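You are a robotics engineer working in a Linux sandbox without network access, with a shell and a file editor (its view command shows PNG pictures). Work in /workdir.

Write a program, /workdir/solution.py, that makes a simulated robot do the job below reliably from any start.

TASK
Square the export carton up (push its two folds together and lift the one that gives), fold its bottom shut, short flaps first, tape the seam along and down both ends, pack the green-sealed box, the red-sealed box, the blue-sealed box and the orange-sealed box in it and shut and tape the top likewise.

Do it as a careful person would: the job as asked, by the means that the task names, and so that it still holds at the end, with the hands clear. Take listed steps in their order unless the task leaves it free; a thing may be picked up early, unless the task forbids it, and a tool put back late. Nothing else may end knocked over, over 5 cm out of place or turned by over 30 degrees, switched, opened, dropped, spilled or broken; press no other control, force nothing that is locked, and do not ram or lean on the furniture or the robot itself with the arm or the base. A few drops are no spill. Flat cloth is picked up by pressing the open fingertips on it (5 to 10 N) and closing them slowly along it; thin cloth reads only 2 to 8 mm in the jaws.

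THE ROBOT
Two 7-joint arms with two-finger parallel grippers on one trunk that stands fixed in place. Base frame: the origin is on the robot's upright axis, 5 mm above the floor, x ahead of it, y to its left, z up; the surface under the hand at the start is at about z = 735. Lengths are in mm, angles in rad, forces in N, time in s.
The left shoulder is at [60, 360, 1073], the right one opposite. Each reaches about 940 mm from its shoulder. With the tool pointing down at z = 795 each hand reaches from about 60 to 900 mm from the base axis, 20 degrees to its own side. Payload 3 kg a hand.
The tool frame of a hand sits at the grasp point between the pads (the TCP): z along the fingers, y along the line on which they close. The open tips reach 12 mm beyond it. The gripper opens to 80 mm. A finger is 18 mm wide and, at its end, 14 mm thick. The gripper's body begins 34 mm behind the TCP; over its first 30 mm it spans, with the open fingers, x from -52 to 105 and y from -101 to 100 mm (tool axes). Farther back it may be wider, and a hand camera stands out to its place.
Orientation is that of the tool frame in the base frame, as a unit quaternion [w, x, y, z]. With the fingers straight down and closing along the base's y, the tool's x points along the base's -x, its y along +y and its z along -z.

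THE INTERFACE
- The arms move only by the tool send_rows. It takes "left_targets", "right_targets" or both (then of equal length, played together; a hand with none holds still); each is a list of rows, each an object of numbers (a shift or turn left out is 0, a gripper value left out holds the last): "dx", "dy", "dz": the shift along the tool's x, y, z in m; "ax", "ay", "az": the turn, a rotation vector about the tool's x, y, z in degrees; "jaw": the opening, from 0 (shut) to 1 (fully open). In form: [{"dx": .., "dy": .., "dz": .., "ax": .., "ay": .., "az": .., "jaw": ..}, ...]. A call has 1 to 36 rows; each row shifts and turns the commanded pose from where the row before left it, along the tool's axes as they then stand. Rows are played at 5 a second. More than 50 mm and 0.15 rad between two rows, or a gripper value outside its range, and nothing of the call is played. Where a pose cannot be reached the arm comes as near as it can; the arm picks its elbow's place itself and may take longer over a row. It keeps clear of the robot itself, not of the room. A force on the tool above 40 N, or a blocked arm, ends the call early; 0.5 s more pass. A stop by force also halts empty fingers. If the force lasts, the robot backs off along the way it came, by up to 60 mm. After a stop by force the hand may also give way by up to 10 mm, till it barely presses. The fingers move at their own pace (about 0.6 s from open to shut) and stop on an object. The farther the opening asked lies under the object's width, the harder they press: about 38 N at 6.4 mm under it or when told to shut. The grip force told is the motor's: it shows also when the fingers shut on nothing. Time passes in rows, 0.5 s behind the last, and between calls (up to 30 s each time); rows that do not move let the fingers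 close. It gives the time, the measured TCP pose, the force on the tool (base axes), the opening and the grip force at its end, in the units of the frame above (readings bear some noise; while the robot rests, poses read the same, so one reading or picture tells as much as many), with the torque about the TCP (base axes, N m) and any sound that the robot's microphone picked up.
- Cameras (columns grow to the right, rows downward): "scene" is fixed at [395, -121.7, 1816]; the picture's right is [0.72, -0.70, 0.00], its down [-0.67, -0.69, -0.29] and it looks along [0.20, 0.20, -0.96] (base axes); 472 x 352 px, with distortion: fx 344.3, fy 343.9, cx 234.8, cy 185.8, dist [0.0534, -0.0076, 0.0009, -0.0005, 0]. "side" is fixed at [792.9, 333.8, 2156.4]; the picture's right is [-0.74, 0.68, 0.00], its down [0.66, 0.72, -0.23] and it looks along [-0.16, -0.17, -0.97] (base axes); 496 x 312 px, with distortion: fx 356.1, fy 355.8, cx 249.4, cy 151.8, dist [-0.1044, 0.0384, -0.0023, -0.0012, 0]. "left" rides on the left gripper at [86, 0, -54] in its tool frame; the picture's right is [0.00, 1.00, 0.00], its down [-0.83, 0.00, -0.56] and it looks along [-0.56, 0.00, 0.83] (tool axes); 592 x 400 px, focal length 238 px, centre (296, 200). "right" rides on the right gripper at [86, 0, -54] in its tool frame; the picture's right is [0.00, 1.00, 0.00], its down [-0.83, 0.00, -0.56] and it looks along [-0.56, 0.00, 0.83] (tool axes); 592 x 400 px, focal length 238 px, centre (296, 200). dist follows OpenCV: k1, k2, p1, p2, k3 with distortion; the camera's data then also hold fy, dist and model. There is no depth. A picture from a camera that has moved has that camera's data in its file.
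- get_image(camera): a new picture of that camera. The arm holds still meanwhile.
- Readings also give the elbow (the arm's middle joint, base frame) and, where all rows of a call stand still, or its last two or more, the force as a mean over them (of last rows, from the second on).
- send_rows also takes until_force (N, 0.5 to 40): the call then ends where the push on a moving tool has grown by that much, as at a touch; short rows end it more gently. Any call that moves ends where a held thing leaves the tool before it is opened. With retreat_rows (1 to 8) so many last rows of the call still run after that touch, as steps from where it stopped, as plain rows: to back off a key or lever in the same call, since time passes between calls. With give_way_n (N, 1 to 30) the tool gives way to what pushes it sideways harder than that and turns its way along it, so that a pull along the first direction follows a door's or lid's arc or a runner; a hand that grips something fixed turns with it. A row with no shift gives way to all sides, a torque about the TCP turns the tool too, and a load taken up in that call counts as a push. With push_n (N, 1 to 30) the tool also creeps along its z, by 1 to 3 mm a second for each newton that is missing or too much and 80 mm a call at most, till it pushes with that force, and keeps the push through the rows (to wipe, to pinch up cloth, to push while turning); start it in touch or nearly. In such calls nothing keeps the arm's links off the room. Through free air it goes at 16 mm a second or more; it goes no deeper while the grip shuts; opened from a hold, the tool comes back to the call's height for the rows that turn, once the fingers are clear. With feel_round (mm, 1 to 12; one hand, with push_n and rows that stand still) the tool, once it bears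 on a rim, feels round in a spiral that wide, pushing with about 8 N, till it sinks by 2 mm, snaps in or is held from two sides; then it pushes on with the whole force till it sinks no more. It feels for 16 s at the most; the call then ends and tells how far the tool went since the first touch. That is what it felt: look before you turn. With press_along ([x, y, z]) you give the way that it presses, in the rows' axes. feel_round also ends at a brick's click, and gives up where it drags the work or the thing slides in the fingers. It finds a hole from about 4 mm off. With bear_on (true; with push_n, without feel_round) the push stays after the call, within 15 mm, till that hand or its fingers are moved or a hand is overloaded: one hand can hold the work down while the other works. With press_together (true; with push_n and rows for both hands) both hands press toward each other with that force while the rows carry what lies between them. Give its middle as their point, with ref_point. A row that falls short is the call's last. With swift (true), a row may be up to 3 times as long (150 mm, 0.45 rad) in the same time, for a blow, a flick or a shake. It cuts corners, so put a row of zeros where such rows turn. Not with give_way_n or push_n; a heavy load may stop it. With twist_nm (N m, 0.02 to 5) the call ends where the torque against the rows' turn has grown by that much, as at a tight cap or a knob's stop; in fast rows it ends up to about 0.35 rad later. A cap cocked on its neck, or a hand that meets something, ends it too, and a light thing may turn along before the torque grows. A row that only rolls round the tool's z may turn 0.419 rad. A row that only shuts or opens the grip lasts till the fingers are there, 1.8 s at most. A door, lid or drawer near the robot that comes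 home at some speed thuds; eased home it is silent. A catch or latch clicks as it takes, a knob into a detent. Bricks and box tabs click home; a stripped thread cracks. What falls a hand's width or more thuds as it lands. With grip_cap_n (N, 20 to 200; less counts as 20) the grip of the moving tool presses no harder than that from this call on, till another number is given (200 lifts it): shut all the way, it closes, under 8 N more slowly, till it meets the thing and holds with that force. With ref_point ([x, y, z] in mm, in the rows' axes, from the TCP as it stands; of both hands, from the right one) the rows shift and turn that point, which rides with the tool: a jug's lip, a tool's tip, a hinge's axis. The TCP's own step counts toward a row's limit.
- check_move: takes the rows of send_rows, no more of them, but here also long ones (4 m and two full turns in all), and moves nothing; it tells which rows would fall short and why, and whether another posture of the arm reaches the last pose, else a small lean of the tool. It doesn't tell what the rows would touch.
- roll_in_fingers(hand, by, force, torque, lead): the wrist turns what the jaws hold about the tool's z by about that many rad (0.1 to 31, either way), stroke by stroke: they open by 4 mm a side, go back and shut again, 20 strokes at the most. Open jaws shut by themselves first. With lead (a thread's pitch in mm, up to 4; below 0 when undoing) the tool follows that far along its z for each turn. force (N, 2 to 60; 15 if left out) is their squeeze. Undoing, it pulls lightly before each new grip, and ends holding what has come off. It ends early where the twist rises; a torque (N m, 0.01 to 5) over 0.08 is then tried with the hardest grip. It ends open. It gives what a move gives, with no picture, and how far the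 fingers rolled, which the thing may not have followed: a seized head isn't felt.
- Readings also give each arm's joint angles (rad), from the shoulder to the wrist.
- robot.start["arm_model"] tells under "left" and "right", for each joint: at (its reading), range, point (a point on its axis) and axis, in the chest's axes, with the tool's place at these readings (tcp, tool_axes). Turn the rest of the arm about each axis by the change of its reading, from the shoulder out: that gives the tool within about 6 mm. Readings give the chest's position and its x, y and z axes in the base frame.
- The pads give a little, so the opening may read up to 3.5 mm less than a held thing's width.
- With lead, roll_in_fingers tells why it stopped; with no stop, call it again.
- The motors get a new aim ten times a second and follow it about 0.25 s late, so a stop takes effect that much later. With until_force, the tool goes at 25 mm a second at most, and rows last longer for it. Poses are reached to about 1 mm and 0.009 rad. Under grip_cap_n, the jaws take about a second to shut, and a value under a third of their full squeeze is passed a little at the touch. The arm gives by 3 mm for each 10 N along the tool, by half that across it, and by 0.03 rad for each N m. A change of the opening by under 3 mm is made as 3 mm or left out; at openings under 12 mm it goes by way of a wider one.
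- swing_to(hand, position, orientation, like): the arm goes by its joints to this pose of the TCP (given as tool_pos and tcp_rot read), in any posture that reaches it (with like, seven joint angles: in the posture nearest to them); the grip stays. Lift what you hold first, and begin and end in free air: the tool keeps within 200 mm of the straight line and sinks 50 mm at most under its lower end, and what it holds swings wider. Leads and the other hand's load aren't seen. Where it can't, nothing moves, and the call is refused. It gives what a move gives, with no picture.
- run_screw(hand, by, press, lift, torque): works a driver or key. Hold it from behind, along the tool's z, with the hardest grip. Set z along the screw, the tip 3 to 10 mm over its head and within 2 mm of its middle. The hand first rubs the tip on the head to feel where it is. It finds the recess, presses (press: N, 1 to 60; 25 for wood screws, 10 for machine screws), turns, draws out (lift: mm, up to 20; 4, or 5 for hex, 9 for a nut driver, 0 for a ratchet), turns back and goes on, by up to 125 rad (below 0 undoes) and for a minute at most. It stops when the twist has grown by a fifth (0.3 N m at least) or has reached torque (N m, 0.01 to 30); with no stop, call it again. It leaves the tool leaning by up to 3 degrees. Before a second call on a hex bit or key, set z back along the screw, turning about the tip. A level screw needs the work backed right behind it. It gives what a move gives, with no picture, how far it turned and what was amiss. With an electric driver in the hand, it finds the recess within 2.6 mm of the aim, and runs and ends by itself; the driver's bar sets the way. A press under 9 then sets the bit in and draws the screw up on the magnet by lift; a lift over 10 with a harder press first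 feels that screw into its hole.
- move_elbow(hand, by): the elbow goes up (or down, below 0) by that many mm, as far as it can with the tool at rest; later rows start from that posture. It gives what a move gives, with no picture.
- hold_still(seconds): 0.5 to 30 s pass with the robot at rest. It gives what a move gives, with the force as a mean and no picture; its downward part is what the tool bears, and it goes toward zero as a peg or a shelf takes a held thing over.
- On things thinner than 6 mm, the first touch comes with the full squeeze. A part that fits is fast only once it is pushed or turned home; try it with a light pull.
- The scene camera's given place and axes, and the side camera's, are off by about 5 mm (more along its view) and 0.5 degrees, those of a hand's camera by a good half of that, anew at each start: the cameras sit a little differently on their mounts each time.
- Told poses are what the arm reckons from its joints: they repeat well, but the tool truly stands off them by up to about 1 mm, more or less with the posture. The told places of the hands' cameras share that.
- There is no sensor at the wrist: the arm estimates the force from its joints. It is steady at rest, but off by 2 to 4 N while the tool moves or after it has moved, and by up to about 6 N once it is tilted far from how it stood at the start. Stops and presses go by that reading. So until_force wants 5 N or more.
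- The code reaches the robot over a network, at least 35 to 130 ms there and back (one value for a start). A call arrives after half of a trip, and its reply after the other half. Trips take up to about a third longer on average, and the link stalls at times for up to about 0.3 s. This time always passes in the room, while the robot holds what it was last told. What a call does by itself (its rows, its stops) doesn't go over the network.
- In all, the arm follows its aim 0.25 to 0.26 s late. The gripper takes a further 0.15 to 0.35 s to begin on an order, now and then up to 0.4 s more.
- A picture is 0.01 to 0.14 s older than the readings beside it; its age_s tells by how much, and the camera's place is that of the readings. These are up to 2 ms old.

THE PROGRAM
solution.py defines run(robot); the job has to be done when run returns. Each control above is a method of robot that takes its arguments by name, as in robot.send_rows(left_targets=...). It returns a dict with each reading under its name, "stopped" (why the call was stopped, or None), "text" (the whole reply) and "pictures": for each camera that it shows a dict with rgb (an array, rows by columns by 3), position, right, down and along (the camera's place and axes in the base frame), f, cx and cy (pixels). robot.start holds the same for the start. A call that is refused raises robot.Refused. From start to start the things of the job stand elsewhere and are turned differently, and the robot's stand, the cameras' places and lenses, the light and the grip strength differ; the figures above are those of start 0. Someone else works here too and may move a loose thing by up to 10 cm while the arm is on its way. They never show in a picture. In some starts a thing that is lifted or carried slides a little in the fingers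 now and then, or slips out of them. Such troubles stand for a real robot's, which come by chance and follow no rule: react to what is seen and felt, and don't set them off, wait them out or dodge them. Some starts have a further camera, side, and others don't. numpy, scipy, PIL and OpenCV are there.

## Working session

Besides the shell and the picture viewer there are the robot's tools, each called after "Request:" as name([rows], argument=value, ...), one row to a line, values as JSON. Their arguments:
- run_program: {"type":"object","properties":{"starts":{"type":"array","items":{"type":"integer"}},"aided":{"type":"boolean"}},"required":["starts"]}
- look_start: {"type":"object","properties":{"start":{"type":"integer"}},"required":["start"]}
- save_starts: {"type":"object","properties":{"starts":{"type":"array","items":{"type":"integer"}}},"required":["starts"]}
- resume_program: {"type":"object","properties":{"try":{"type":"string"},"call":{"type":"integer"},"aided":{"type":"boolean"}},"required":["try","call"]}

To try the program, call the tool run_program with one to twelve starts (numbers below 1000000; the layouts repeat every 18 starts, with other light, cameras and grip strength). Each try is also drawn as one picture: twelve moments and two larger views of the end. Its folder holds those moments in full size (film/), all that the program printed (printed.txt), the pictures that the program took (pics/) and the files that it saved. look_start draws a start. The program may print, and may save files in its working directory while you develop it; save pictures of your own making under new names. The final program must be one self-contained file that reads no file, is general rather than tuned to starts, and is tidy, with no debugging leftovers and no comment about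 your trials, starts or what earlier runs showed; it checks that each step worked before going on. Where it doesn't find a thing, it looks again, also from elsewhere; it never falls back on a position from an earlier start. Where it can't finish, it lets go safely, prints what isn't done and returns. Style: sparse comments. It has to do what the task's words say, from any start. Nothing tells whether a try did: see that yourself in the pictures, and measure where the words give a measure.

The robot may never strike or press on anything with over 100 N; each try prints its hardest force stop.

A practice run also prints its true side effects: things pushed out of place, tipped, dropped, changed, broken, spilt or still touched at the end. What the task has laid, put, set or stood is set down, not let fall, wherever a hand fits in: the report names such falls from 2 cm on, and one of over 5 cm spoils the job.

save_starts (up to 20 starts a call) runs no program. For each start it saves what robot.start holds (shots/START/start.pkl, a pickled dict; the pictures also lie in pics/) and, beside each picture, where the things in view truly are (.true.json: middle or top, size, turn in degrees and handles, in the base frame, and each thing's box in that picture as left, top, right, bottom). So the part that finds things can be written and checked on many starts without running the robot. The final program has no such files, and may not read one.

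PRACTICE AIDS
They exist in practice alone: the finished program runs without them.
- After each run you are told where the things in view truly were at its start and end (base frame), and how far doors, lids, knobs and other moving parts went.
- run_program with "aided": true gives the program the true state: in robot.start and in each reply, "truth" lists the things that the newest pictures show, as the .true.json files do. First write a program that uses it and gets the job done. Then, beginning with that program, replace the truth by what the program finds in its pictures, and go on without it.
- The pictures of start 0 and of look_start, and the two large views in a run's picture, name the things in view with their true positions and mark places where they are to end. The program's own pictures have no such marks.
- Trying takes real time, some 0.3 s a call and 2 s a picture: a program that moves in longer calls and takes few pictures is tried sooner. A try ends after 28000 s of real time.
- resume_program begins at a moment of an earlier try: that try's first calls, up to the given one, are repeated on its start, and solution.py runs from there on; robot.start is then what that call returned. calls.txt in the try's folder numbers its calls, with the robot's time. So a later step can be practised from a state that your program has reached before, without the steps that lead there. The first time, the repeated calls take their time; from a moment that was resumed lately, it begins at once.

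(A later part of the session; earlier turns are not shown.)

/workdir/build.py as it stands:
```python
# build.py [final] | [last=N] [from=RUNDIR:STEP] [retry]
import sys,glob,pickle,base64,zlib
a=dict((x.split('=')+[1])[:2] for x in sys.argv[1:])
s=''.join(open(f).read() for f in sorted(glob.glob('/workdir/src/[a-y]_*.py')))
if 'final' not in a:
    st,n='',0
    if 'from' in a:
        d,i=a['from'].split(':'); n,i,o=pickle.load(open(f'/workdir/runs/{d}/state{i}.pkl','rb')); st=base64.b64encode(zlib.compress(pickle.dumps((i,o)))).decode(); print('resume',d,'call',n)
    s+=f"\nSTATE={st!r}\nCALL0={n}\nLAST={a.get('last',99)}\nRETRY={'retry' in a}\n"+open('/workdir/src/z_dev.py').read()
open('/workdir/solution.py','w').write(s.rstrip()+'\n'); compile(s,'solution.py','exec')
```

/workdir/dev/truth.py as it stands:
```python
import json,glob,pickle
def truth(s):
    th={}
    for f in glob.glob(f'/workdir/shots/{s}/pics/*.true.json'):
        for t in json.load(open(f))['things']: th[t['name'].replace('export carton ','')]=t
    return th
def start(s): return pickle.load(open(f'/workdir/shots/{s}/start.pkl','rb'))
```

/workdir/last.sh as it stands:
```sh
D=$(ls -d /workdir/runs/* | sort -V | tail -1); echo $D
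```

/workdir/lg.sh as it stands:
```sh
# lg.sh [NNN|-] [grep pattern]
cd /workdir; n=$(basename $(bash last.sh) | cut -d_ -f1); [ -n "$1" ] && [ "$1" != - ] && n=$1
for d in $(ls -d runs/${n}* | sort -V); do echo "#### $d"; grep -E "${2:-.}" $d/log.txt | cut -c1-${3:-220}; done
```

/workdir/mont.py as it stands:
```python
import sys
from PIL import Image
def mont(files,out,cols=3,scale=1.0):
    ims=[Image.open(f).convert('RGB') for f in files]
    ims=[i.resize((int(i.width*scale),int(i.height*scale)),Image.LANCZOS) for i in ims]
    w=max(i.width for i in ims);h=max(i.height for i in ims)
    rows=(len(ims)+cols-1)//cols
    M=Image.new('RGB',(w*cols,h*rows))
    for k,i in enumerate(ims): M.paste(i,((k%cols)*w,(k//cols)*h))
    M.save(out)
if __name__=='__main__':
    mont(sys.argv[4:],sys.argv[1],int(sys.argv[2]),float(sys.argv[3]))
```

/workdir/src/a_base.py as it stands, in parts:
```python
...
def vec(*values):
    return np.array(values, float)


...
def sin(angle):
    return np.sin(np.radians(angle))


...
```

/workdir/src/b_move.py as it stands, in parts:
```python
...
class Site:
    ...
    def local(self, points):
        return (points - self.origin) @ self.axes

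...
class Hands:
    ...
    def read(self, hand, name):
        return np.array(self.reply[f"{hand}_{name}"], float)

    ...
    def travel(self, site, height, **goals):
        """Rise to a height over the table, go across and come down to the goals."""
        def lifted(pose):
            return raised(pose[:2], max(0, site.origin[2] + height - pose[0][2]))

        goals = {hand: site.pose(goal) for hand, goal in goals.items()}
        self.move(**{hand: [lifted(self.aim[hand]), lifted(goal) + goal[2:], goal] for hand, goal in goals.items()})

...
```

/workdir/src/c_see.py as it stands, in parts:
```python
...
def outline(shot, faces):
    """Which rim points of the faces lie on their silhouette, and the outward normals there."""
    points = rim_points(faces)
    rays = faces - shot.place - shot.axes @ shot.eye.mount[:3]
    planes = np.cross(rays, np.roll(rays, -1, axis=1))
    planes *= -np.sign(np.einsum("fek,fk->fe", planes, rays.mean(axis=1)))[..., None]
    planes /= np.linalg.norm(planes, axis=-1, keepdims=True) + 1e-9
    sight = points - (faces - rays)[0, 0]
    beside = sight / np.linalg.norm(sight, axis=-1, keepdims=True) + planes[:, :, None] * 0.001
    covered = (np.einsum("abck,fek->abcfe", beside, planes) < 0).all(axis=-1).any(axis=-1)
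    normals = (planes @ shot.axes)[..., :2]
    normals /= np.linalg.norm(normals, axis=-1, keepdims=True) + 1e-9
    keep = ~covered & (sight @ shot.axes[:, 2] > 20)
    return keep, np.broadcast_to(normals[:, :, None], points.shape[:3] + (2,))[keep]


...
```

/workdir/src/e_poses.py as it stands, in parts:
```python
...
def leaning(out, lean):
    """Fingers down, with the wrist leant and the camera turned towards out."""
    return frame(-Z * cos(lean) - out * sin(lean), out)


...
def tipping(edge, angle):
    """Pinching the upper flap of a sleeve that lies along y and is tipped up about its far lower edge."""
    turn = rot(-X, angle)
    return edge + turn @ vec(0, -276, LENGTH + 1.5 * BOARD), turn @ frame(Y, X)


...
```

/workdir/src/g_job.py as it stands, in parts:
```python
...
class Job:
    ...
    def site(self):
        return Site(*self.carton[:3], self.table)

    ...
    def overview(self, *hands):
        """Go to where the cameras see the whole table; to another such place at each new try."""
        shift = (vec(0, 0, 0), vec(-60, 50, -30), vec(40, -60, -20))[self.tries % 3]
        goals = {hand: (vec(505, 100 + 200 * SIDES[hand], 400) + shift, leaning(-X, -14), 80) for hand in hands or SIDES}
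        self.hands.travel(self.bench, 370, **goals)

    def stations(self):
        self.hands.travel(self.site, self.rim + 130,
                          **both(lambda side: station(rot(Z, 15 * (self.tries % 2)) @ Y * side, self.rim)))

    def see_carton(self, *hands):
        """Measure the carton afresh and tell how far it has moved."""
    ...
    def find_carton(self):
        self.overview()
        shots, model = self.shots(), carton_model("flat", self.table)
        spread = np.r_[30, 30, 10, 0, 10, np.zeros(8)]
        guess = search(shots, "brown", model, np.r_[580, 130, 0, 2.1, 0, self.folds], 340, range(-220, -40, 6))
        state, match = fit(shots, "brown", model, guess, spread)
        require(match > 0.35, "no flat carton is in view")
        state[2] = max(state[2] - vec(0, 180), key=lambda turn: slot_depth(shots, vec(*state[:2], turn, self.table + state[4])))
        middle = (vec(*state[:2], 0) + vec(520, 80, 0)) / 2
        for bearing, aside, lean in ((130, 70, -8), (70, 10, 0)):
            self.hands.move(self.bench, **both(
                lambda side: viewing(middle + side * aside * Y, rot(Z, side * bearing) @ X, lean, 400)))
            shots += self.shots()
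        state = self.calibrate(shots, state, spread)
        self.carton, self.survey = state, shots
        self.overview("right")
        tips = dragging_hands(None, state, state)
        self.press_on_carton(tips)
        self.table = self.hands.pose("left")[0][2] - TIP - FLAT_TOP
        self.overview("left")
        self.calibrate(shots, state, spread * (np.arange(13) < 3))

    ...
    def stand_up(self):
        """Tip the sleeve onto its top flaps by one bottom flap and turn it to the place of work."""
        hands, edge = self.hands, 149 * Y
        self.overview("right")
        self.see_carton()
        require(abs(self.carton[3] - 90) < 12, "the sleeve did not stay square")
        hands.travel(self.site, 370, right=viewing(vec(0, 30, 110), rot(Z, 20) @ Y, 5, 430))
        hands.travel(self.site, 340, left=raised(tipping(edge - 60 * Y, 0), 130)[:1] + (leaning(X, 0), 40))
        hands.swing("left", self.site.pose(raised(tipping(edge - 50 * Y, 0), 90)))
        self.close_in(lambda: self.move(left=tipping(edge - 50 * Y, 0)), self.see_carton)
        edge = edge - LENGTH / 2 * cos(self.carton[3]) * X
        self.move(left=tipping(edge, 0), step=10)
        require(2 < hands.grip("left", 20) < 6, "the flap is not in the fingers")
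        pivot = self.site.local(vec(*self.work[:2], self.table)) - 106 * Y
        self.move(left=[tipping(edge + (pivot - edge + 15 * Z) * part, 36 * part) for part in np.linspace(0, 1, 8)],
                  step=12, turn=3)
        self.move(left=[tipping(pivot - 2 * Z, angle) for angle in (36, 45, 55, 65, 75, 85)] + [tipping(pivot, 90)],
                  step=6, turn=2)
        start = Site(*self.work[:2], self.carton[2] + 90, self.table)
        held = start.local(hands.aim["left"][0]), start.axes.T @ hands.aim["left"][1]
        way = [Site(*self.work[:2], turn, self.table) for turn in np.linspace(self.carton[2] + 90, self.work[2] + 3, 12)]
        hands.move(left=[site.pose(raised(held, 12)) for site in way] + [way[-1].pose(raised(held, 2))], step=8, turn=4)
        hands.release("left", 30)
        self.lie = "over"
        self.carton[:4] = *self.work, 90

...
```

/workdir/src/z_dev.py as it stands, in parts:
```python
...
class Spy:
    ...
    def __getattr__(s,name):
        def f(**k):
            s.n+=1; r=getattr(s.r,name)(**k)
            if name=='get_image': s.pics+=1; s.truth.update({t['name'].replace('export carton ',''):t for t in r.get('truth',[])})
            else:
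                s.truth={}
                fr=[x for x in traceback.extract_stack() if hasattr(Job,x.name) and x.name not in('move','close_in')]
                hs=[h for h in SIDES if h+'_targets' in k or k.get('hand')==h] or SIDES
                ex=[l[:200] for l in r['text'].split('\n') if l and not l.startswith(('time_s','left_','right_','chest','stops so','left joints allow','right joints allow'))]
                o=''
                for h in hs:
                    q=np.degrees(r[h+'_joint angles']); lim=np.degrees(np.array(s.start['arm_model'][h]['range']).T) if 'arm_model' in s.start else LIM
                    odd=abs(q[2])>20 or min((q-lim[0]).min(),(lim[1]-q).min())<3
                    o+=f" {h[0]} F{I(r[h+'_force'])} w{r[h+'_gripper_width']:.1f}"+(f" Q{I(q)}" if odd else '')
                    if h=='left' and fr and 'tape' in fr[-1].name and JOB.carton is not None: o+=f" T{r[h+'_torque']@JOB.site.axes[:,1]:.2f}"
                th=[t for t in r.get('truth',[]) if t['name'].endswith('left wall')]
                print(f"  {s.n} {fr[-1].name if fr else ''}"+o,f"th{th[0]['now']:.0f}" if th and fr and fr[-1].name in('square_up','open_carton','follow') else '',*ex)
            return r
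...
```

```bash
cd /workdir && bash lg.sh | tail -n +12
```

```text
  39 press_on_carton l F[1 0 -1] w0.0 
* see_carton p8 m0.95 [ 648.6  197.3 -109.2    2.1    0. ] [0 0 0 0 0 0 0 0] err [-0.1  0.9  0.1] th2 z5.6 
  42 press_on_carton l F[0 0 0] w0.0 
  43 feel_down l F[0 0 0] w0.0  stopped in row 15 (left hand): the force on the tool changed by as much as was asked; the commanded pose now lies on the row's line, as far along as the tool got
  44 make_room l F[4 1 7] w0.0 
  45 overview l F[1 -1 0] w80.0 r F[0 -1 0] w80.0 
* see_carton p10 m1.00 [ 565.4  180.3 -109.1    1.8    0. ] [0 0 0 0 0 0 0 0] err [-0.1  1.   0. ] th2 z5.6 
  48 open_carton l F[0 -1 1] w80.0 r F[0 0 -1] w60.0 Q[15 13 26 122 2 36 -123] th2
* see_carton p12 m0.99 [ 564.1  180.5 -109.     2.1    0. ] [0 0 0 0 0 0 0 0] err [ 0.2 -0.2  0.1] th2 z5.6 
  51 open_carton l F[0 0 2] w80.0 r F[1 0 1] w60.0 th2
  52 open_carton l F[0 -1 1] w80.0 r F[0 1 0] w60.0 th2
  53 open_carton l F[12 33 2] w80.0 r F[-11 -32 3] w64.3 th2
  54 open_carton l F[3 6 -1] w80.0 r F[-1 -5 4] w60.8 Q[18 23 22 123 -4 26 -119] th63
  55 open_carton l F[0 0 1] w80.0 r F[2 -1 0] w60.2 th18
  56 open_carton r F[2 1 1] w56.2 Q[11 41 26 126 -9 -3 -123] th14
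  57 open_carton l F[6 15 1] w80.0 th14
  58 open_carton l F[5 15 -3] w80.0 r F[-4 -14 5] w54.1 Q[8 37 29 129 -10 -2 -123] th24
  59 open_carton l F[0 0 1] w80.0 r F[0 0 -1] w27.7 Q[-35 19 75 136 8 12 -134] th29 stopped in row 32 (right hand): the held thing left the tool; the commanded pose is now the measured one
  60 open_carton l F[0 -3 0] w80.0 r F[0 1 3] w9.2 Q[-37 19 76 136 8 11 -135] th2
  61 open_carton l F[2 -1 -1] w80.0 r F[1 -1 -1] w8.1 Q[10 32 49 77 -24 82 -103] th2
  62 square_up l F[2 -1 1] w80.0 th2
  63 square_up r F[0 -1 -2] w8.1 Q[8 7 47 109 -6 67 -42] th2
  64 feel_down r F[1 -1 1] w8.1 Q[8 9 47 111 -7 63 -41]  stopped in row 16 (right hand): the force on the tool changed by as much as was asked; the commanded pose now lies on the row's line, as far along as the tool got
  65 square_up r F[1 -1 1] w34.1 Q[8 9 47 111 -7 63 -41] th16
  66 square_up r F[0 -2 5] w77.5 Q[10 13 45 116 -12 55 -38] th66
  67 square_up r F[0 -3 3] w51.1 Q[11 22 44 114 -12 56 -39] th109 stopped in row 14 (right hand): the held thing left the tool; the commanded pose is now the measured one
  68 square_up r F[-2 -4 7] w30.6 Q[12 30 41 112 -12 56 -40] th135
  69 square_up l F[0 0 2] w80.0 r F[-2 -4 7] w30.6 Q[12 30 41 112 -12 56 -40] th135
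  70 square_up r F[1 -2 3] w30.2 Q[19 45 35 75 -18 75 -46] th86
== 5 stand it bottom up call 70 t 166.8 
  71 overview r F[1 -2 -1] w79.8 Q[5 0 23 107 7 85 26] 
* see_carton p14 m0.86 [ 495.3  115.  -170.6   87.4    0. ] [1 0 1 0 1 0 1 -1] err [-1.4 -0.2  0.4] th86 z107.8 
  74 stand_up r F[-1 -2 0] w79.8 Q[3 8 25 100 2 73 -92] 
  75 stand_up l F[1 1 1] w40.0 
  76 stand_up l F[1 -4 0] w40.0 
  77 stand_up l F[1 -4 0] w40.0 
* see_carton p16 m0.45 [ 495.4  116.2 -170.9   86.8    0. ] [-1 1 3 -2 1 -2 -1 -1] err [-1.7 -1.5  0. ] th86 z107.7 
FAILED stand it bottom up Trouble('the carton does not look as it should (match 0.45)')
```

```bash
cd /workdir && bash lg.sh | head -12; ls runs/053_start0; python3 mont.py v/a.png 1 1 runs/053_start0/fit16.png
```

```text
#### runs/053_start0
== 4 square the carton up call 26 t 50.7 [450.  60. -16.]
  27 overview l F[1 0 1] w79.5 r F[1 0 -2] w80.0 
* see_carton p2 m1.00 [ 646.7  140.8 -118.9    2.     0. ] [0 0 0 0 0 0 0 0] err [-0.1  1.2 -0.1] th2 z5.5 
  30 press_on_carton l F[0 -1 2] w0.0 
* see_carton p4 m0.98 [ 646.6  140.8 -118.8    2.2    0. ] [0 0 0 0 0 0 0 0] err [-0.1  1.1 -0. ] th2 z5.6 
  33 press_on_carton l F[0 0 0] w0.0 
  34 feel_down l F[0 0 1] w0.0  stopped in row 14 (left hand): the force on the tool changed by as much as was asked; the commanded pose now lies on the row's line, as far along as the tool got
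  35 make_room l F[0 -5 7] w0.0 
  36 overview l F[2 1 1] w79.6 r F[0 0 0] w80.0 
* see_carton p6 m1.00 [ 648.9  197.1 -109.4    2.     0. ] [0 0 0 0 0 0 0 0] err [-0.2  1.   0. ] th2 z5.7 
  39 press_on_carton l F[1 0 -1] w0.0 
calls.txt
film
film.png
fit16.png
log.txt
pics
printed.txt
solution.py
state4.pkl
state5.pkl
```

View /workdir/v/a.png

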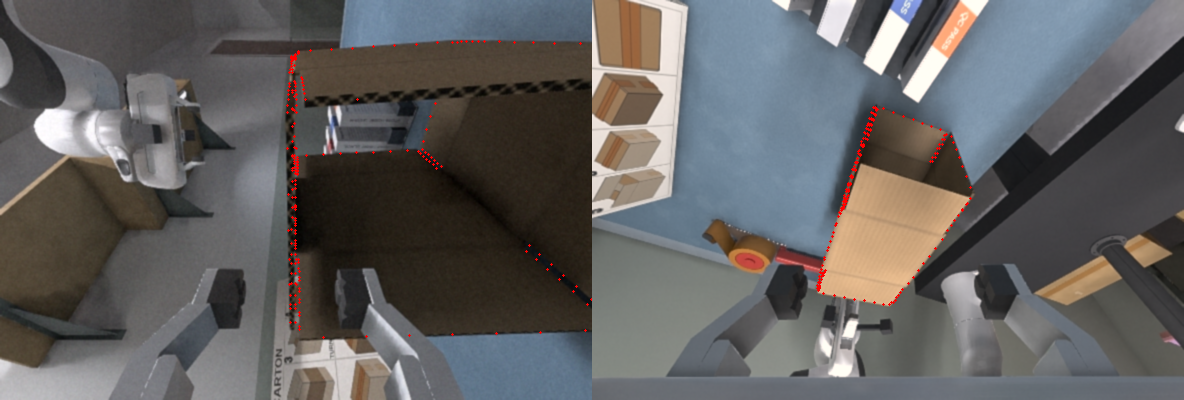

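```bash
cd /workdir && python3 - <<'E'
p='src/c_see.py'; s=open(p).read()
s=s.replace("""    beside = sight / np.linalg.norm(sight, axis=-1, keepdims=True) + planes[:, :, None] * 0.001
    covered = (np.einsum("abck,fek->abcfe", beside, planes) < 0).all(axis=-1).any(axis=-1)
    normals = (planes @ shot.axes)[..., :2]
    normals /= np.linalg.norm(normals, axis=-1, keepdims=True) + 1e-9
    keep = ~covered & (sight @ shot.axes[:, 2] > 20)
""","""    keep = sight @ shot.axes[:, 2] > 20
    for aside in (0.001, 0.016):
        beside = sight / np.linalg.norm(sight, axis=-1, keepdims=True) + planes[:, :, None] * aside
        keep[keep] = ~(np.einsum("nk,fek->nfe", beside[keep], planes) < 0).all(axis=-1).any(axis=-1)
    normals = (planes @ shot.axes)[..., :2]
    normals /= np.linalg.norm(normals, axis=-1, keepdims=True) + 1e-9
""")
open(p,'w').write(s)
p='src/g_job.py'; s=open(p).read()
s=s.replace("tipping(edge - 50 * Y, 0)), self.see_carton)","tipping(edge - 50 * Y, 0)), lambda: self.see_carton(\"right\"))")
open(p,'w').write(s)
E
python3 build.py last=9 from=053_start0:5
```

```text
resume 053_start0 call 70
```

Request:
resume_program(try="053_start0", call=70, aided=true)

```text
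start 0: the program ran to its end; ended at 205 s after 16 calls; force stops 0; side effects: ship right bottom is still touched; picture: runs/054_start0/film.png
truly, at the start (base frame, mm): green-sealed box middle [736.0, -183.0, 802.0], turned 87.0 degrees; export carton inside top [621.0, 240.0, 813.0], turned -119.0 degrees; red-sealed box middle [678.0, -178.0, 802.0], turned 87.0 degrees; blue-sealed box middle [620.0, -177.0, 802.0], turned 87.0 degrees; orange-sealed box middle [562.0, -172.0, 802.0], turned 87.0 degrees; export carton left bottom flap middle [600.0, 286.0, 743.0], turned to 0.0 degrees (shut 90.0, open 0.0); export carton front bottom flap middle [582.0, 262.0, 737.0], turned to 0.0 degrees (shut 90.0, open 0.0); export carton left wall middle [696.0, 233.0, 743.0], turned to 2.0 degrees (shut 90.0, open 0.0); ribbed foam stand middle [649.0, -178.0, 752.0], turned 87.0 degrees; export carton back bottom flap middle [510.0, 131.0, 746.0], turned to 0.0 degrees (shut 90.0, open 0.0); export carton back wall middle [609.0, 76.0, 746.0], turned to 178.0 degrees (shut 90.0, open 0.0); export carton left top flap middle [793.0, 180.0, 743.0], turned to 0.0 degrees (shut 90.0, open 0.0); export carton front top flap middle [781.0, 152.0, 737.0], turned to 0.0 degrees (shut 90.0, open 0.0); export carton right bottom flap middle [499.0, 102.0, 739.0], turned to -0.0 degrees (shut 90.0, open 0.0); export carton right wall middle [595.0, 49.0, 739.0], turned to 2.0 degrees (shut 90.0, open 0.0); red tape gun middle [667.0, 492.0, 764.0], turned 3.0 degrees
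truly, at the end (base frame, mm): export carton middle [365.0, 61.0, 893.0], turned -78.0 degrees; green-sealed box middle [736.0, -183.0, 802.0], turned 87.0 degrees; export carton inside top [439.0, 82.0, 962.0], turned -78.0 degrees; red-sealed box middle [678.0, -178.0, 802.0], turned 87.0 degrees; blue-sealed box middle [620.0, -177.0, 802.0], turned 87.0 degrees; orange-sealed box middle [562.0, -172.0, 802.0], turned 87.0 degrees; export carton right bottom flap middle [462.0, -23.0, 1010.0], turned to 1.5 degrees (shut 90.0, open 0.0); export carton back bottom flap middle [515.0, 93.0, 1007.0], turned to 0.0 degrees (shut 90.0, open 0.0); export carton right wall middle [464.0, -31.0, 900.0], turned to 86.4 degrees (shut 90.0, open 0.0); export carton front bottom flap middle [364.0, 69.0, 1006.0], turned to 0.3 degrees (shut 90.0, open 0.0); export carton back wall middle [517.0, 85.0, 893.0], turned to 93.6 degrees (shut 90.0, open 0.0); export carton left bottom flap middle [417.0, 185.0, 996.0], turned to 0.0 degrees (shut 90.0, open 0.0); export carton right top flap middle [465.0, -38.0, 790.0], turned to -0.0 degrees (shut 90.0, open 0.0); export carton left wall middle [418.0, 177.0, 886.0], turned to 86.4 degrees (shut 90.0, open 0.0); export carton back top flap middle [518.0, 78.0, 779.0], turned to 0.0 degrees (shut 90.0, open 0.0); export carton front top flap middle [366.0, 54.0, 779.0], turned to 0.4 degrees (shut 90.0, open 0.0)
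truly, parts that move: export carton left bottom flap turns from 90 (shut) to 0 (open) degrees: 0 at the start, 0 to 0 on the way, 0 at the end; export carton front bottom flap turns from 90 (shut) to 0 (open) degrees: 0 at the start, 0 to 0.3 on the way, 0.3 at the end; export carton left wall turns from 90 (shut) to 0 (open) degrees: 2 at the start, 2 to 135 on the way, 86.4 at the end; export carton back bottom flap turns from 90 (shut) to 0 (open) degrees: 0 at the start, 0 to 0 on the way, 0 at the end; export carton back wall turns from 90 (shut) to 0 (open) degrees: 178 at the start, 45 to 178 on the way, 93.6 at the end; export carton left top flap turns from 90 (shut) to 0 (open) degrees: 0 at the start, 0 to 0 on the way, 0 at the end; export carton front top flap turns from 90 (shut) to 0 (open) degrees: 0 at the start, 0 to 0.8 on the way, 0.4 at the end; export carton right bottom flap turns from 90 (shut) to 0 (open) degrees: -0 at the start, -0.1 to 1.5 on the way, 1.5 at the end
```

```bash
cd /workdir && bash lg.sh
```

```text
#### runs/054_start0
== 5 stand it bottom up call 70 t 166.8 
  71 overview r F[1 -2 -1] w79.8 Q[5 0 23 107 7 85 26] 
* see_carton p2 m0.87 [ 495.4  114.7 -170.6   87.3    0. ] [1 0 0 0 1 0 1 -1] err [-1.5  0.   0.4] th86 z107.8 
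  74 stand_up r F[0 -1 0] w79.8 Q[3 8 25 100 2 73 -91] 
  75 stand_up l F[1 1 1] w40.0 
  76 stand_up l F[1 -4 -1] w40.0 
  77 stand_up l F[1 -4 0] w40.0 
* see_carton p3 m0.78 [ 495.5  116.7 -171.3   87.1    0. ] [0 0 -1 0 2 0 3 0] err [-1.9 -2.1 -0.3] th86 z107.7 
  79 stand_up l F[1 -3 0] w40.0 
  80 stand_up l F[1 -3 0] w3.4 
  81 stand_up l F[1 -3 -1] w3.4 
  82 stand_up l F[2 -1 0] w3.4 Q[-16 -26 44 141 48 54 7] 
  83 stand_up l F[0 -1 0] w3.4 Q[-32 7 76 124 -4 50 55]  left hand out of reach, approached as far as the arm can: row 22 (row 22: the arm would meet the other arm; short by 6.0 mm and 0.017 rad)
FAILED stand it bottom up Trouble('the left hand fell short of its pose')
```

```bash
cd /workdir && python3 - <<'E'
p='src/g_job.py'; s=open(p).read()
s=s.replace("""        pivot = self.site.local(vec(*self.work""","""        self.overview("right")
        pivot = self.site.local(vec(*self.work""")
open(p,'w').write(s)
p='src/z_dev.py'; s=open(p).read()
s=s.replace("odd=abs(q[2])>20 or","odd=abs(sin(q[2])*sin(q[1]))>.4 or")
s=s.replace("ex=[l[:200] for l","ex=[l.split('; the commanded')[0].replace('the force on the tool changed by as much as was asked','touch')[:200] for l")
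open(p,'w').write(s)
E
python3 build.py last=9 from=053_start0:5
```

```text
resume 053_start0 call 70
```

Request:
resume_program(try="053_start0", call=70, aided=true)

```text
start 0: the program ran to its end; ended at 209 s after 17 calls; force stops 0; side effects: ship right bottom is still touched; picture: runs/055_start0/film.png
truly, at the start (base frame, mm): green-sealed box middle [736.0, -183.0, 802.0], turned 87.0 degrees; export carton inside top [621.0, 240.0, 813.0], turned -119.0 degrees; red-sealed box middle [678.0, -178.0, 802.0], turned 87.0 degrees; blue-sealed box middle [620.0, -177.0, 802.0], turned 87.0 degrees; orange-sealed box middle [562.0, -172.0, 802.0], turned 87.0 degrees; export carton left bottom flap middle [600.0, 286.0, 743.0], turned to 0.0 degrees (shut 90.0, open 0.0); export carton front bottom flap middle [582.0, 262.0, 737.0], turned to 0.0 degrees (shut 90.0, open 0.0); export carton left wall middle [696.0, 233.0, 743.0], turned to 2.0 degrees (shut 90.0, open 0.0); ribbed foam stand middle [649.0, -178.0, 752.0], turned 87.0 degrees; export carton back bottom flap middle [510.0, 131.0, 746.0], turned to 0.0 degrees (shut 90.0, open 0.0); export carton back wall middle [609.0, 76.0, 746.0], turned to 178.0 degrees (shut 90.0, open 0.0); export carton left top flap middle [793.0, 180.0, 743.0], turned to 0.0 degrees (shut 90.0, open 0.0); export carton front top flap middle [781.0, 152.0, 737.0], turned to 0.0 degrees (shut 90.0, open 0.0); export carton right bottom flap middle [499.0, 102.0, 739.0], turned to -0.0 degrees (shut 90.0, open 0.0); export carton right wall middle [595.0, 49.0, 739.0], turned to 2.0 degrees (shut 90.0, open 0.0); red tape gun middle [667.0, 492.0, 764.0], turned 3.0 degrees
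truly, at the end (base frame, mm): export carton middle [363.0, 69.0, 896.0], turned -78.0 degrees; green-sealed box middle [736.0, -183.0, 802.0], turned 87.0 degrees; export carton inside top [437.0, 92.0, 965.0], turned -78.0 degrees; red-sealed box middle [678.0, -178.0, 802.0], turned 87.0 degrees; blue-sealed box middle [620.0, -177.0, 802.0], turned 87.0 degrees; orange-sealed box middle [562.0, -172.0, 802.0], turned 87.0 degrees; export carton right bottom flap middle [459.0, -11.0, 1017.0], turned to 1.8 degrees (shut 90.0, open 0.0); export carton back bottom flap middle [513.0, 104.0, 1010.0], turned to 0.0 degrees (shut 90.0, open 0.0); export carton right wall middle [462.0, -23.0, 908.0], turned to 86.5 degrees (shut 90.0, open 0.0); export carton front bottom flap middle [361.0, 81.0, 1010.0], turned to 0.3 degrees (shut 90.0, open 0.0); export carton back wall middle [515.0, 92.0, 897.0], turned to 93.5 degrees (shut 90.0, open 0.0); export carton left bottom flap middle [415.0, 196.0, 995.0], turned to 0.0 degrees (shut 90.0, open 0.0); export carton right top flap middle [463.0, -35.0, 799.0], turned to -0.0 degrees (shut 90.0, open 0.0); export carton left wall middle [417.0, 184.0, 885.0], turned to 86.5 degrees (shut 90.0, open 0.0); export carton back top flap middle [517.0, 80.0, 784.0], turned to 0.0 degrees (shut 90.0, open 0.0); export carton front top flap middle [366.0, 57.0, 783.0], turned to 0.4 degrees (shut 90.0, open 0.0)
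truly, parts that move: export carton left bottom flap turns from 90 (shut) to 0 (open) degrees: 0 at the start, 0 to 0 on the way, 0 at the end; export carton front bottom flap turns from 90 (shut) to 0 (open) degrees: 0 at the start, 0 to 0.3 on the way, 0.3 at the end; export carton left wall turns from 90 (shut) to 0 (open) degrees: 2 at the start, 2 to 86.8 on the way, 86.5 at the end; export carton back bottom flap turns from 90 (shut) to 0 (open) degrees: 0 at the start, 0 to 0 on the way, 0 at the end; export carton back wall turns from 90 (shut) to 0 (open) degrees: 178 at the start, 93.2 to 178 on the way, 93.5 at the end; export carton left top flap turns from 90 (shut) to 0 (open) degrees: 0 at the start, 0 to 1.4 on the way, 1.4 at the end; export carton front top flap turns from 90 (shut) to 0 (open) degrees: 0 at the start, 0 to 0.4 on the way, 0.4 at the end; export carton right bottom flap turns from 90 (shut) to 0 (open) degrees: -0 at the start, -0 to 1.8 on the way, 1.8 at the end
```

```bash
cd /workdir && bash lg.sh | tail -n +12
```

```text
  81 overview r F[2 0 -1] w79.8 
  82 stand_up l F[0 -2 -1] w3.4 
  83 stand_up l F[0 -1 1] w3.4 
  84 stand_up l F[1 -2 0] w3.4  left hand out of reach, approached as far as the arm can: row 19 (row 19: the arm would meet the other arm; short by 6.0 mm and 0.017 rad)
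FAILED stand it bottom up Trouble('the left hand fell short of its pose')
```

```bash
cd /workdir && ls runs/055_start0/pics | tail -5; tail -3 runs/055_start0/calls.txt | cut -c1-300; python3 mont.py v/a.png 2 1.3 runs/055_start0/pics/*scene.png runs/055_start0/film/11*.png; cat dev/k1.py | head -30
```

```text
113_left.png
114_right.json
114_right.png
115_scene.json
115_scene.png
85 208.6 s get_image
86 208.6 s get_image
87 208.7 s get_image
import sys,time; sys.path.insert(0,'/workdir/dev')
from truth import start
for f in('a_base','b_move','e_poses'): exec(open(f'/workdir/src/{f}.py').read())
np.set_printoptions(precision=0,suppress=True,linewidth=220)
M={h:ArmModel(start(5),h) for h in SIDES}
def keyposes():
    K=[]
    for rim,n in((RIM_OVER,'b'),(RIM_UPRIGHT,'t')):
        for h,k in SIDES.items():
            K+=[(n+'stv',h,station(k*Y,rim))]+[(n+f'in{a}',h,in_long_flap(rim,k,a)) for a in(0,-90)]+[(n+f'lo{a}',h,on_long_flap(rim,k,a)) for a in(-55,90)]+[(n+f'sh{a}',h,on_short_flap(rim,k,a,15*(a==0))) for a in((0,90,150) if n=='b' else (0,100))]+[(n+'shup',h,raised(on_short_flap(rim,k,0,15),50))]
        K+=[(n+'H1','right',holding_down(vec(55,0,rim),-45,30)),(n+'H2','right',holding_down(vec(0,-62,rim),-90,45))]+[(n+f'g{x},{z}','left',rolling(vec(x,0,rim+z),b)) for x,z,b in((-160,30,90),(-130,-70,92),(-104,7,92),(100,7,42),(115,-68,42),(150,-55,60))]
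    for h,k in SIDES.items(): K+=[(f'flip{r},{z}',h,squeezing(k,vec(x,0,z),r,g)) for x,z,r,g in((0,280,0,50),(0,128,0,0),(30,300,0,0),(30,300,90,0),(30,300,180,0),(0,101,180,15),(0,300,180,50))]
    return K
if __name__=='__main__':
  K=keyposes()
  for c in((490,105),(490,190),(550,105),(550,190),(450,150),(520,260)):
    for yaw in(-25,-35,-45):
        s=Site(*c,yaw,740); r=[(M[h].posture(s.pose(p)),n,h) for n,h,p in K]; r.sort(key=lambda v:v[0][1])
        print(c,yaw,*[f'{h[0]}:{n}={q[1]:.0f}' for q,n,h in r[:9]])
  s=Site(490,105,-25,740)
  for n,h,p in K:
    q,e=M[h].posture(s.pose(p))
    if e<20 or 'flip' in n: print(n,h,np.degrees(q),round(e))
```

View /workdir/v/a.png

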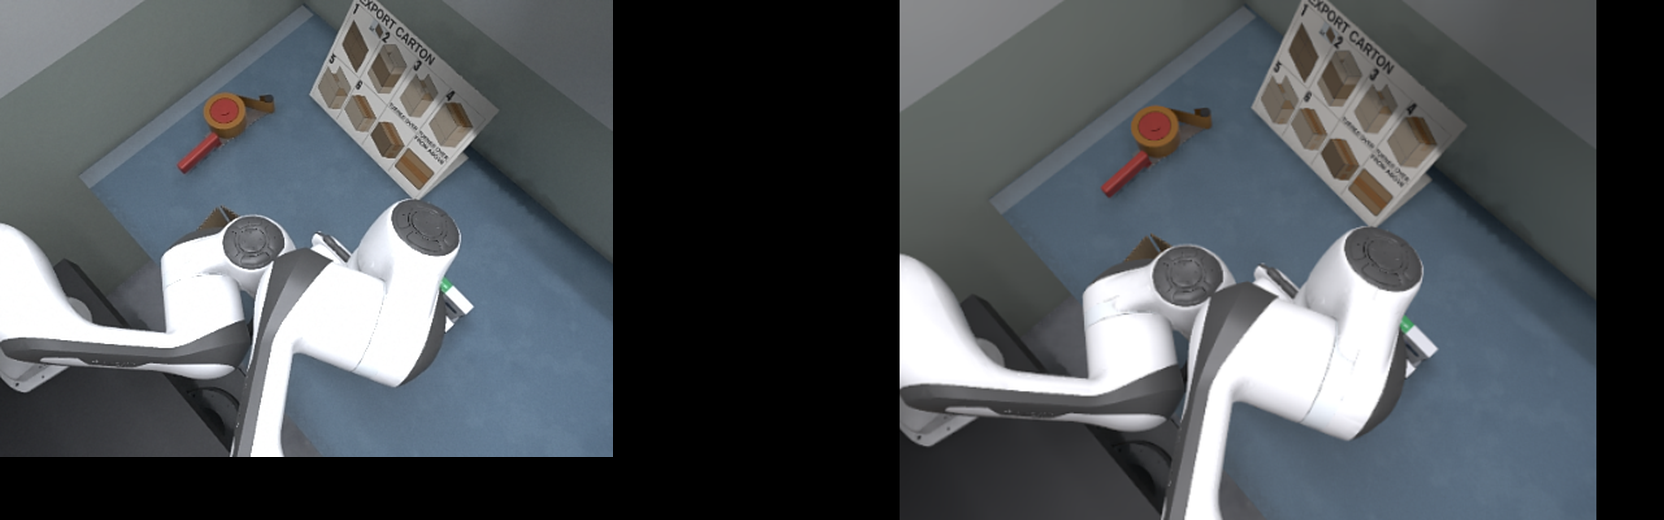

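```bash
cd /workdir && python3 - <<'E'
p='src/g_job.py'; s=open(p).read()
s=s.replace("""        self.overview("right")
        pivot = self""","""        self.park_right()
        pivot = self""")
s=s.replace("""    def stations(self):""","""    def park_right(self):
        self.hands.travel(self.bench, 370, right=(vec(520, -360, 370), leaning(-X, 0), 80))

    def stations(self):""")
open(p,'w').write(s)
E
python3 build.py last=9 from=053_start0:5
```

```text
resume 053_start0 call 70
```

Request:
resume_program(try="053_start0", call=70, aided=true)

```text
start 0: the program ran to its end; ended at 440 s after 99 calls; force stops 0; side effects: none; picture: runs/056_start0/film.png
truly, at the start (base frame, mm): green-sealed box middle [736.0, -183.0, 802.0], turned 87.0 degrees; export carton inside top [621.0, 240.0, 813.0], turned -119.0 degrees; red-sealed box middle [678.0, -178.0, 802.0], turned 87.0 degrees; blue-sealed box middle [620.0, -177.0, 802.0], turned 87.0 degrees; orange-sealed box middle [562.0, -172.0, 802.0], turned 87.0 degrees; export carton left bottom flap middle [600.0, 286.0, 743.0], turned to 0.0 degrees (shut 90.0, open 0.0); export carton front bottom flap middle [582.0, 262.0, 737.0], turned to 0.0 degrees (shut 90.0, open 0.0); export carton left wall middle [696.0, 233.0, 743.0], turned to 2.0 degrees (shut 90.0, open 0.0); ribbed foam stand middle [649.0, -178.0, 752.0], turned 87.0 degrees; export carton back bottom flap middle [510.0, 131.0, 746.0], turned to 0.0 degrees (shut 90.0, open 0.0); export carton back wall middle [609.0, 76.0, 746.0], turned to 178.0 degrees (shut 90.0, open 0.0); export carton left top flap middle [793.0, 180.0, 743.0], turned to 0.0 degrees (shut 90.0, open 0.0); export carton front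 top flap middle [781.0, 152.0, 737.0], turned to 0.0 degrees (shut 90.0, open 0.0); export carton right bottom flap middle [499.0, 102.0, 739.0], turned to -0.0 degrees (shut 90.0, open 0.0); export carton right wall middle [595.0, 49.0, 739.0], turned to 2.0 degrees (shut 90.0, open 0.0); red tape gun middle [667.0, 492.0, 764.0], turned 3.0 degrees
truly, at the end (base frame, mm): export carton middle [442.0, -32.0, 886.0], turned -8.0 degrees; green-sealed box middle [736.0, -183.0, 802.0], turned 87.0 degrees; export carton inside top [453.0, 44.0, 956.0], turned -8.0 degrees; red-sealed box middle [678.0, -178.0, 802.0], turned 87.0 degrees; blue-sealed box middle [620.0, -177.0, 802.0], turned 87.0 degrees; orange-sealed box middle [562.0, -172.0, 802.0], turned 87.0 degrees; export carton front bottom flap middle [447.0, 6.0, 962.0], turned to 90.3 degrees (shut 90.0, open 0.0); red tape gun middle [655.0, 348.0, 781.0], turned 0.0 degrees; export carton left bottom flap middle [386.0, 54.0, 958.0], turned to 90.3 degrees (shut 90.0, open 0.0); export carton right bottom flap middle [522.0, 35.0, 958.0], turned to 90.2 degrees (shut 90.0, open 0.0); export carton back bottom flap middle [461.0, 82.0, 962.0], turned to 90.4 degrees (shut 90.0, open 0.0); export carton left wall middle [348.0, 60.0, 886.0], turned to 88.9 degrees (shut 90.0, open 0.0); export carton right wall middle [560.0, 29.0, 886.0], turned to 88.9 degrees (shut 90.0, open 0.0); export carton back wall middle [466.0, 120.0, 886.0], turned to 91.1 degrees (shut 90.0, open 0.0); export carton front top flap middle [442.0, -30.0, 773.0], turned to 1.7 degrees (shut 90.0, open 0.0); export carton left top flap middle [349.0, 60.0, 777.0], turned to 1.3 degrees (shut 90.0, open 0.0)
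truly, parts that move: export carton left bottom flap turns from 90 (shut) to 0 (open) degrees: 0 at the start, 0 to 141 on the way, 90.3 at the end; export carton front bottom flap turns from 90 (shut) to 0 (open) degrees: 0 at the start, -90.9 to 90.4 on the way, 90.3 at the end; export carton left wall turns from 90 (shut) to 0 (open) degrees: 2 at the start, 2 to 89.1 on the way, 88.9 at the end; export carton back bottom flap turns from 90 (shut) to 0 (open) degrees: 0 at the start, -91.3 to 90.4 on the way, 90.4 at the end; export carton back wall turns from 90 (shut) to 0 (open) degrees: 178 at the start, 90.9 to 178 on the way, 91.1 at the end; export carton left top flap turns from 90 (shut) to 0 (open) degrees: 0 at the start, 0 to 1.4 on the way, 1.3 at the end; export carton front top flap turns from 90 (shut) to 0 (open) degrees: 0 at the start, 0 to 5.5 on the way, 1.7 at the end; export carton right bottom flap turns from 90 (shut) to 0 (open) degrees: -0 at the start, -0.1 to 142.9 on the way, 90.2 at the end
```

```bash
cd /workdir && bash lg.sh | tail -n +12
```

```text
  81 park_right r F[2 0 0] w79.8 
  82 stand_up l F[0 -2 -1] w3.4 
  83 stand_up l F[1 -2 2] w3.4 
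  84 stand_up l F[3 1 11] w3.4 
  85 stand_up l F[-1 0 5] w3.4 Q[-9 15 45 113 -12 57 119] 
  86 stand_up l F[0 0 1] w30.4 Q[-9 15 45 113 -12 57 119] 
== 6 spread the long bottom flaps call 86 t 217.8 
  87 stations l F[0 -1 0] w80.0 r F[1 -1 0] w79.8 
* see_carton p5 m0.80 [450.9  51.1  -8.5  86.8   0. ] [-1 1 1 0 3 3 2 3] err [ 0.7 -0.   0.8] th86 z150.7 
  90 stations l F[0 -1 -1] w80.0 r F[0 -1 2] w79.8 
* see_carton p7 m0.78 [450.7  51.  -10.3  86.4   0. ] [0 1 0 1 3 3 2 3] err [ 0.5 -0.1 -1. ] th86 z150.7 
  93 spread_long_flaps l F[0 -1 1] w60.0 r F[0 2 1] w59.8 
  94 spread_long_flaps l F[-1 -3 5] w60.0 r F[3 2 5] w59.6 
  95 spread_long_flaps l F[-1 -3 5] w60.0 r F[2 1 5] w59.7 
  96 spread_long_flaps l F[0 0 0] w60.0 r F[2 1 -1] w59.8 
  97 stations l F[0 -2 0] w80.0 r F[0 -1 -2] w79.8 
* see_carton p9 m0.71 [449.9  49.8 -10.4  87.3   0. ] [-50 1 -49 1 3 3 1 3] err [ 0.3 -0.3  0.1] th87 z150.6 bb-51 fb-51
== 7 fold the short bottom flaps call 99 t 241.5 
  100 stations l F[0 -1 -1] w80.0 r F[0 -2 -2] w79.8 
* see_carton p11 m0.70 [450.   49.8 -10.5  87.3   0. ] [-50 1 -49 1 3 3 1 3] err [ 0.4 -0.3  0. ] th87 z150.6 bb-51 fb-51
  103 fold_short_flaps l F[1 0 1] w60.0 Q[-14 -55 59 151 48 67 1] r F[1 -1 0] w59.8 
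  104 fold_short_flaps l F[5 -2 8] w60.0 Q[-29 -44 80 151 58 42 -5] r F[0 1 4] w59.8 
  105 fold_short_flaps l F[4 -1 6] w60.0 Q[-29 -44 80 151 57 43 -4] r F[-2 1 4] w59.8 
  106 fold_short_flaps l F[4 -1 6] w60.0 Q[-29 -44 80 151 57 43 -4] r F[-2 1 3] w59.8 
  107 fold_short_flaps l F[-1 -1 1] w80.0 Q[-8 -50 32 153 35 66 -52] r F[2 -1 -1] w79.8 
  108 stations l F[0 -1 0] w80.0 r F[2 -1 -1] w79.8 
* see_carton p13 m0.77 [448.9  47.7  -8.8  87.7   0. ] [-50 85 -49 85 3 3 1 3] err [ 0.2 -0.7 -0.1] th88 z150.6 bb-51 fb-51 lb86 rb87
== 8 fold the long bottom flaps call 110 t 292.5 
  111 stations l F[0 0 1] w80.0 r F[1 0 0] w79.8 
* see_carton p15 m0.78 [449.3  47.8  -8.9  87.7   0. ] [-50 85 -49 85 3 3 1 3] err [ 0.5 -0.5 -0.1] th88 z150.6 bb-51 fb-51 lb86 rb87
  114 fold_long_flaps l F[1 -1 1] w60.0 r F[-1 -2 1] w59.8 
  115 fold_long_flaps l F[1 0 3] w60.0 r F[0 0 2] w59.8 
  116 fold_long_flaps l F[2 -1 6] w60.0 r F[0 0 3] w59.7 
  117 fold_long_flaps l F[1 -5 7] w59.8 r F[3 1 6] w59.7 
  118 fold_long_flaps l F[1 -4 6] w59.8 r F[2 1 5] w59.8 
  119 fold_long_flaps l F[1 0 1] w60.0 r F[1 1 0] w59.8 
  120 stations l F[0 -1 2] w80.0 r F[1 -1 1] w79.8 
* see_carton p17 m0.67 [450.3  47.9  -9.   89.3   0. ] [49 80 49 80 3 3 3 4] err [ 0.3 -0.1 -0.3] th89 z150.7 bb49 fb49 lb88 rb88
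== 9 tape the bottom call 122 t 335.4 
  123 stations l F[0 -1 2] w80.0 r F[0 0 1] w79.8 
* see_carton p19 m0.63 [450.   48.   -9.   89.4   0. ] [48 80 49 80 3 3 3 4] err [ 0.   0.  -0.3] th89 z150.7 bb49 fb49 lb88 rb88
  126 over_gun l F[1 1 2] w80.0 
* see_gun p20 m0.83 [666.3 491.7   2.9] err [-0.7 -0.3 -0.1] z28.3
  128 tape l F[0 1 1] w50.0 T0.13 
  129 tape l F[0 1 2] w50.0 T0.22 
  130 tape l F[0 -1 4] w22.0 T0.46 
  131 tape l F[0 -2 -4] w22.0 T0.30 
  132 tape l F[0 -2 -4] w22.0 T-0.01 
  133 tape l F[2 -3 -3] w22.0 T0.06 
* see_carton p21 m0.92 [450.3  52.1  -8.3  89.4   0. ] [45 80 51 80 1 0 0 2] err [-0.3  4.1  0.3] th89 z150.7 bb49 fb49 lb88 rb88
  135 tape r F[1 -1 -2] w79.8 
  136 tape r F[0 0 12] w79.2 
  137 tape l F[2 -2 -4] w22.0 Q[-4 -48 28 172 98 87 -127] T0.14 
  138 tape l F[-2 -3 -2] w22.0 T0.79  heard: rip
  139 tape l F[-2 -2 -5] w22.0 T0.81 
  140 tape l F[-3 -3 -6] w22.0 T0.83  heard: rip
  141 tape l F[-1 -3 -2] w22.0 T0.47  heard: rip
  142 tape l F[-2 -2 -2] w22.0 T0.44 
  143 tape l F[-4 -3 1] w22.1 T1.05 
  144 tape l F[-7 -3 11] w25.1 T1.63 
  145 tape r F[1 1 -1] w79.8 
  146 tape r F[0 2 12] w79.8 
  147 tape l F[0 -4 0] w22.0 T-0.01  heard: rip, rip
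  148 tape l F[1 -4 5] w22.0 T0.36  heard: rip, rip
  149 tape l F[-1 -4 0] w21.9 T0.11  heard: rip
  150 tape l F[0 -2 0] w21.9 T0.09  heard: rip, rip
  151 tape l F[0 -4 1] w21.9 T0.34  heard: rip
  152 tape l F[1 -3 2] w21.9 T0.48  heard: rip
  153 tape l F[0 -2 4] w21.9 T0.76 
  154 tape l F[-1 -3 6] w22.0 T1.06 
  155 tape l F[3 -4 10] w22.4 T1.20 
  156 tape l F[3 -5 10] w23.4 T1.16 
  157 tape l F[3 -4 10] w27.9 T1.65  heard: rip
  158 tape l F[3 -4 15] w32.1 T2.71  heard: rip
  159 tape l F[4 -3 16] w32.5 T3.14 
  160 tape l F[4 -5 20] w33.0 T3.42 
  161 tape l F[6 -4 23] w33.8 T3.88 
  162 tape l F[5 -4 25] w34.6 T4.01 
  163 tape l F[1 -4 7] w34.6 T1.66 
  164 tape l F[1 -2 -5] w22.0 T-0.04 r F[2 0 -1] w79.8 
  165 tape l F[0 0 -3] w22.0 T0.41  heard: snap
  166 tape l F[1 -1 1] w0.0 T0.22  heard: thud stopped in row 4 (left hand): the held thing left the tool
FAILED tape the bottom Slipped('stopped in row 4 (left hand): the held thing left the tool; the commanded pose is now the measured one')
```

```bash
cd /workdir && ls runs/056_start0/film; sed -n '144p;158p;162p' runs/056_start0/calls.txt; python3 mont.py v/a.png 2 1.0 runs/056_start0/film/08*.png runs/056_start0/film/09*.png runs/056_start0/film/10*.png runs/056_start0/film/11*.png; cat dev/tp.py
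```

```text
00_161s.png
01_182s.png
02_192s.png
03_216s.png
04_229s.png
05_255s.png
06_284s.png
07_332s.png
08_357s.png
09_398s.png
10_419s.png
11_440s.png
144 379.6 s send_rows
158 419.4 s send_rows
162 424.1 s send_rows
def seam(b):
    c,R,th=centre(b.last); u=unit(R[:,0]*A(1,1,0)); u*=np.sign(u[0]); return c+Z*79,u,np.cross(Z,u)
def tapes(r):
    print('    TAPE',[{k:v for k,v in t.items() if k!='box'} for t in r['truth'] if 'tape' in t['name'] or 'seam' in t['name']])
def holder(top,s,v):
    def H(x,y,z,yaw,t,gap=80):
        o=rot(Z,-yaw)@s; R=frame(-Z*cosd(t)-o*sind(t),x=o); return (top+s*x+v*y+Z*z-R@A(9,0,12),R,gap)
    return H
```

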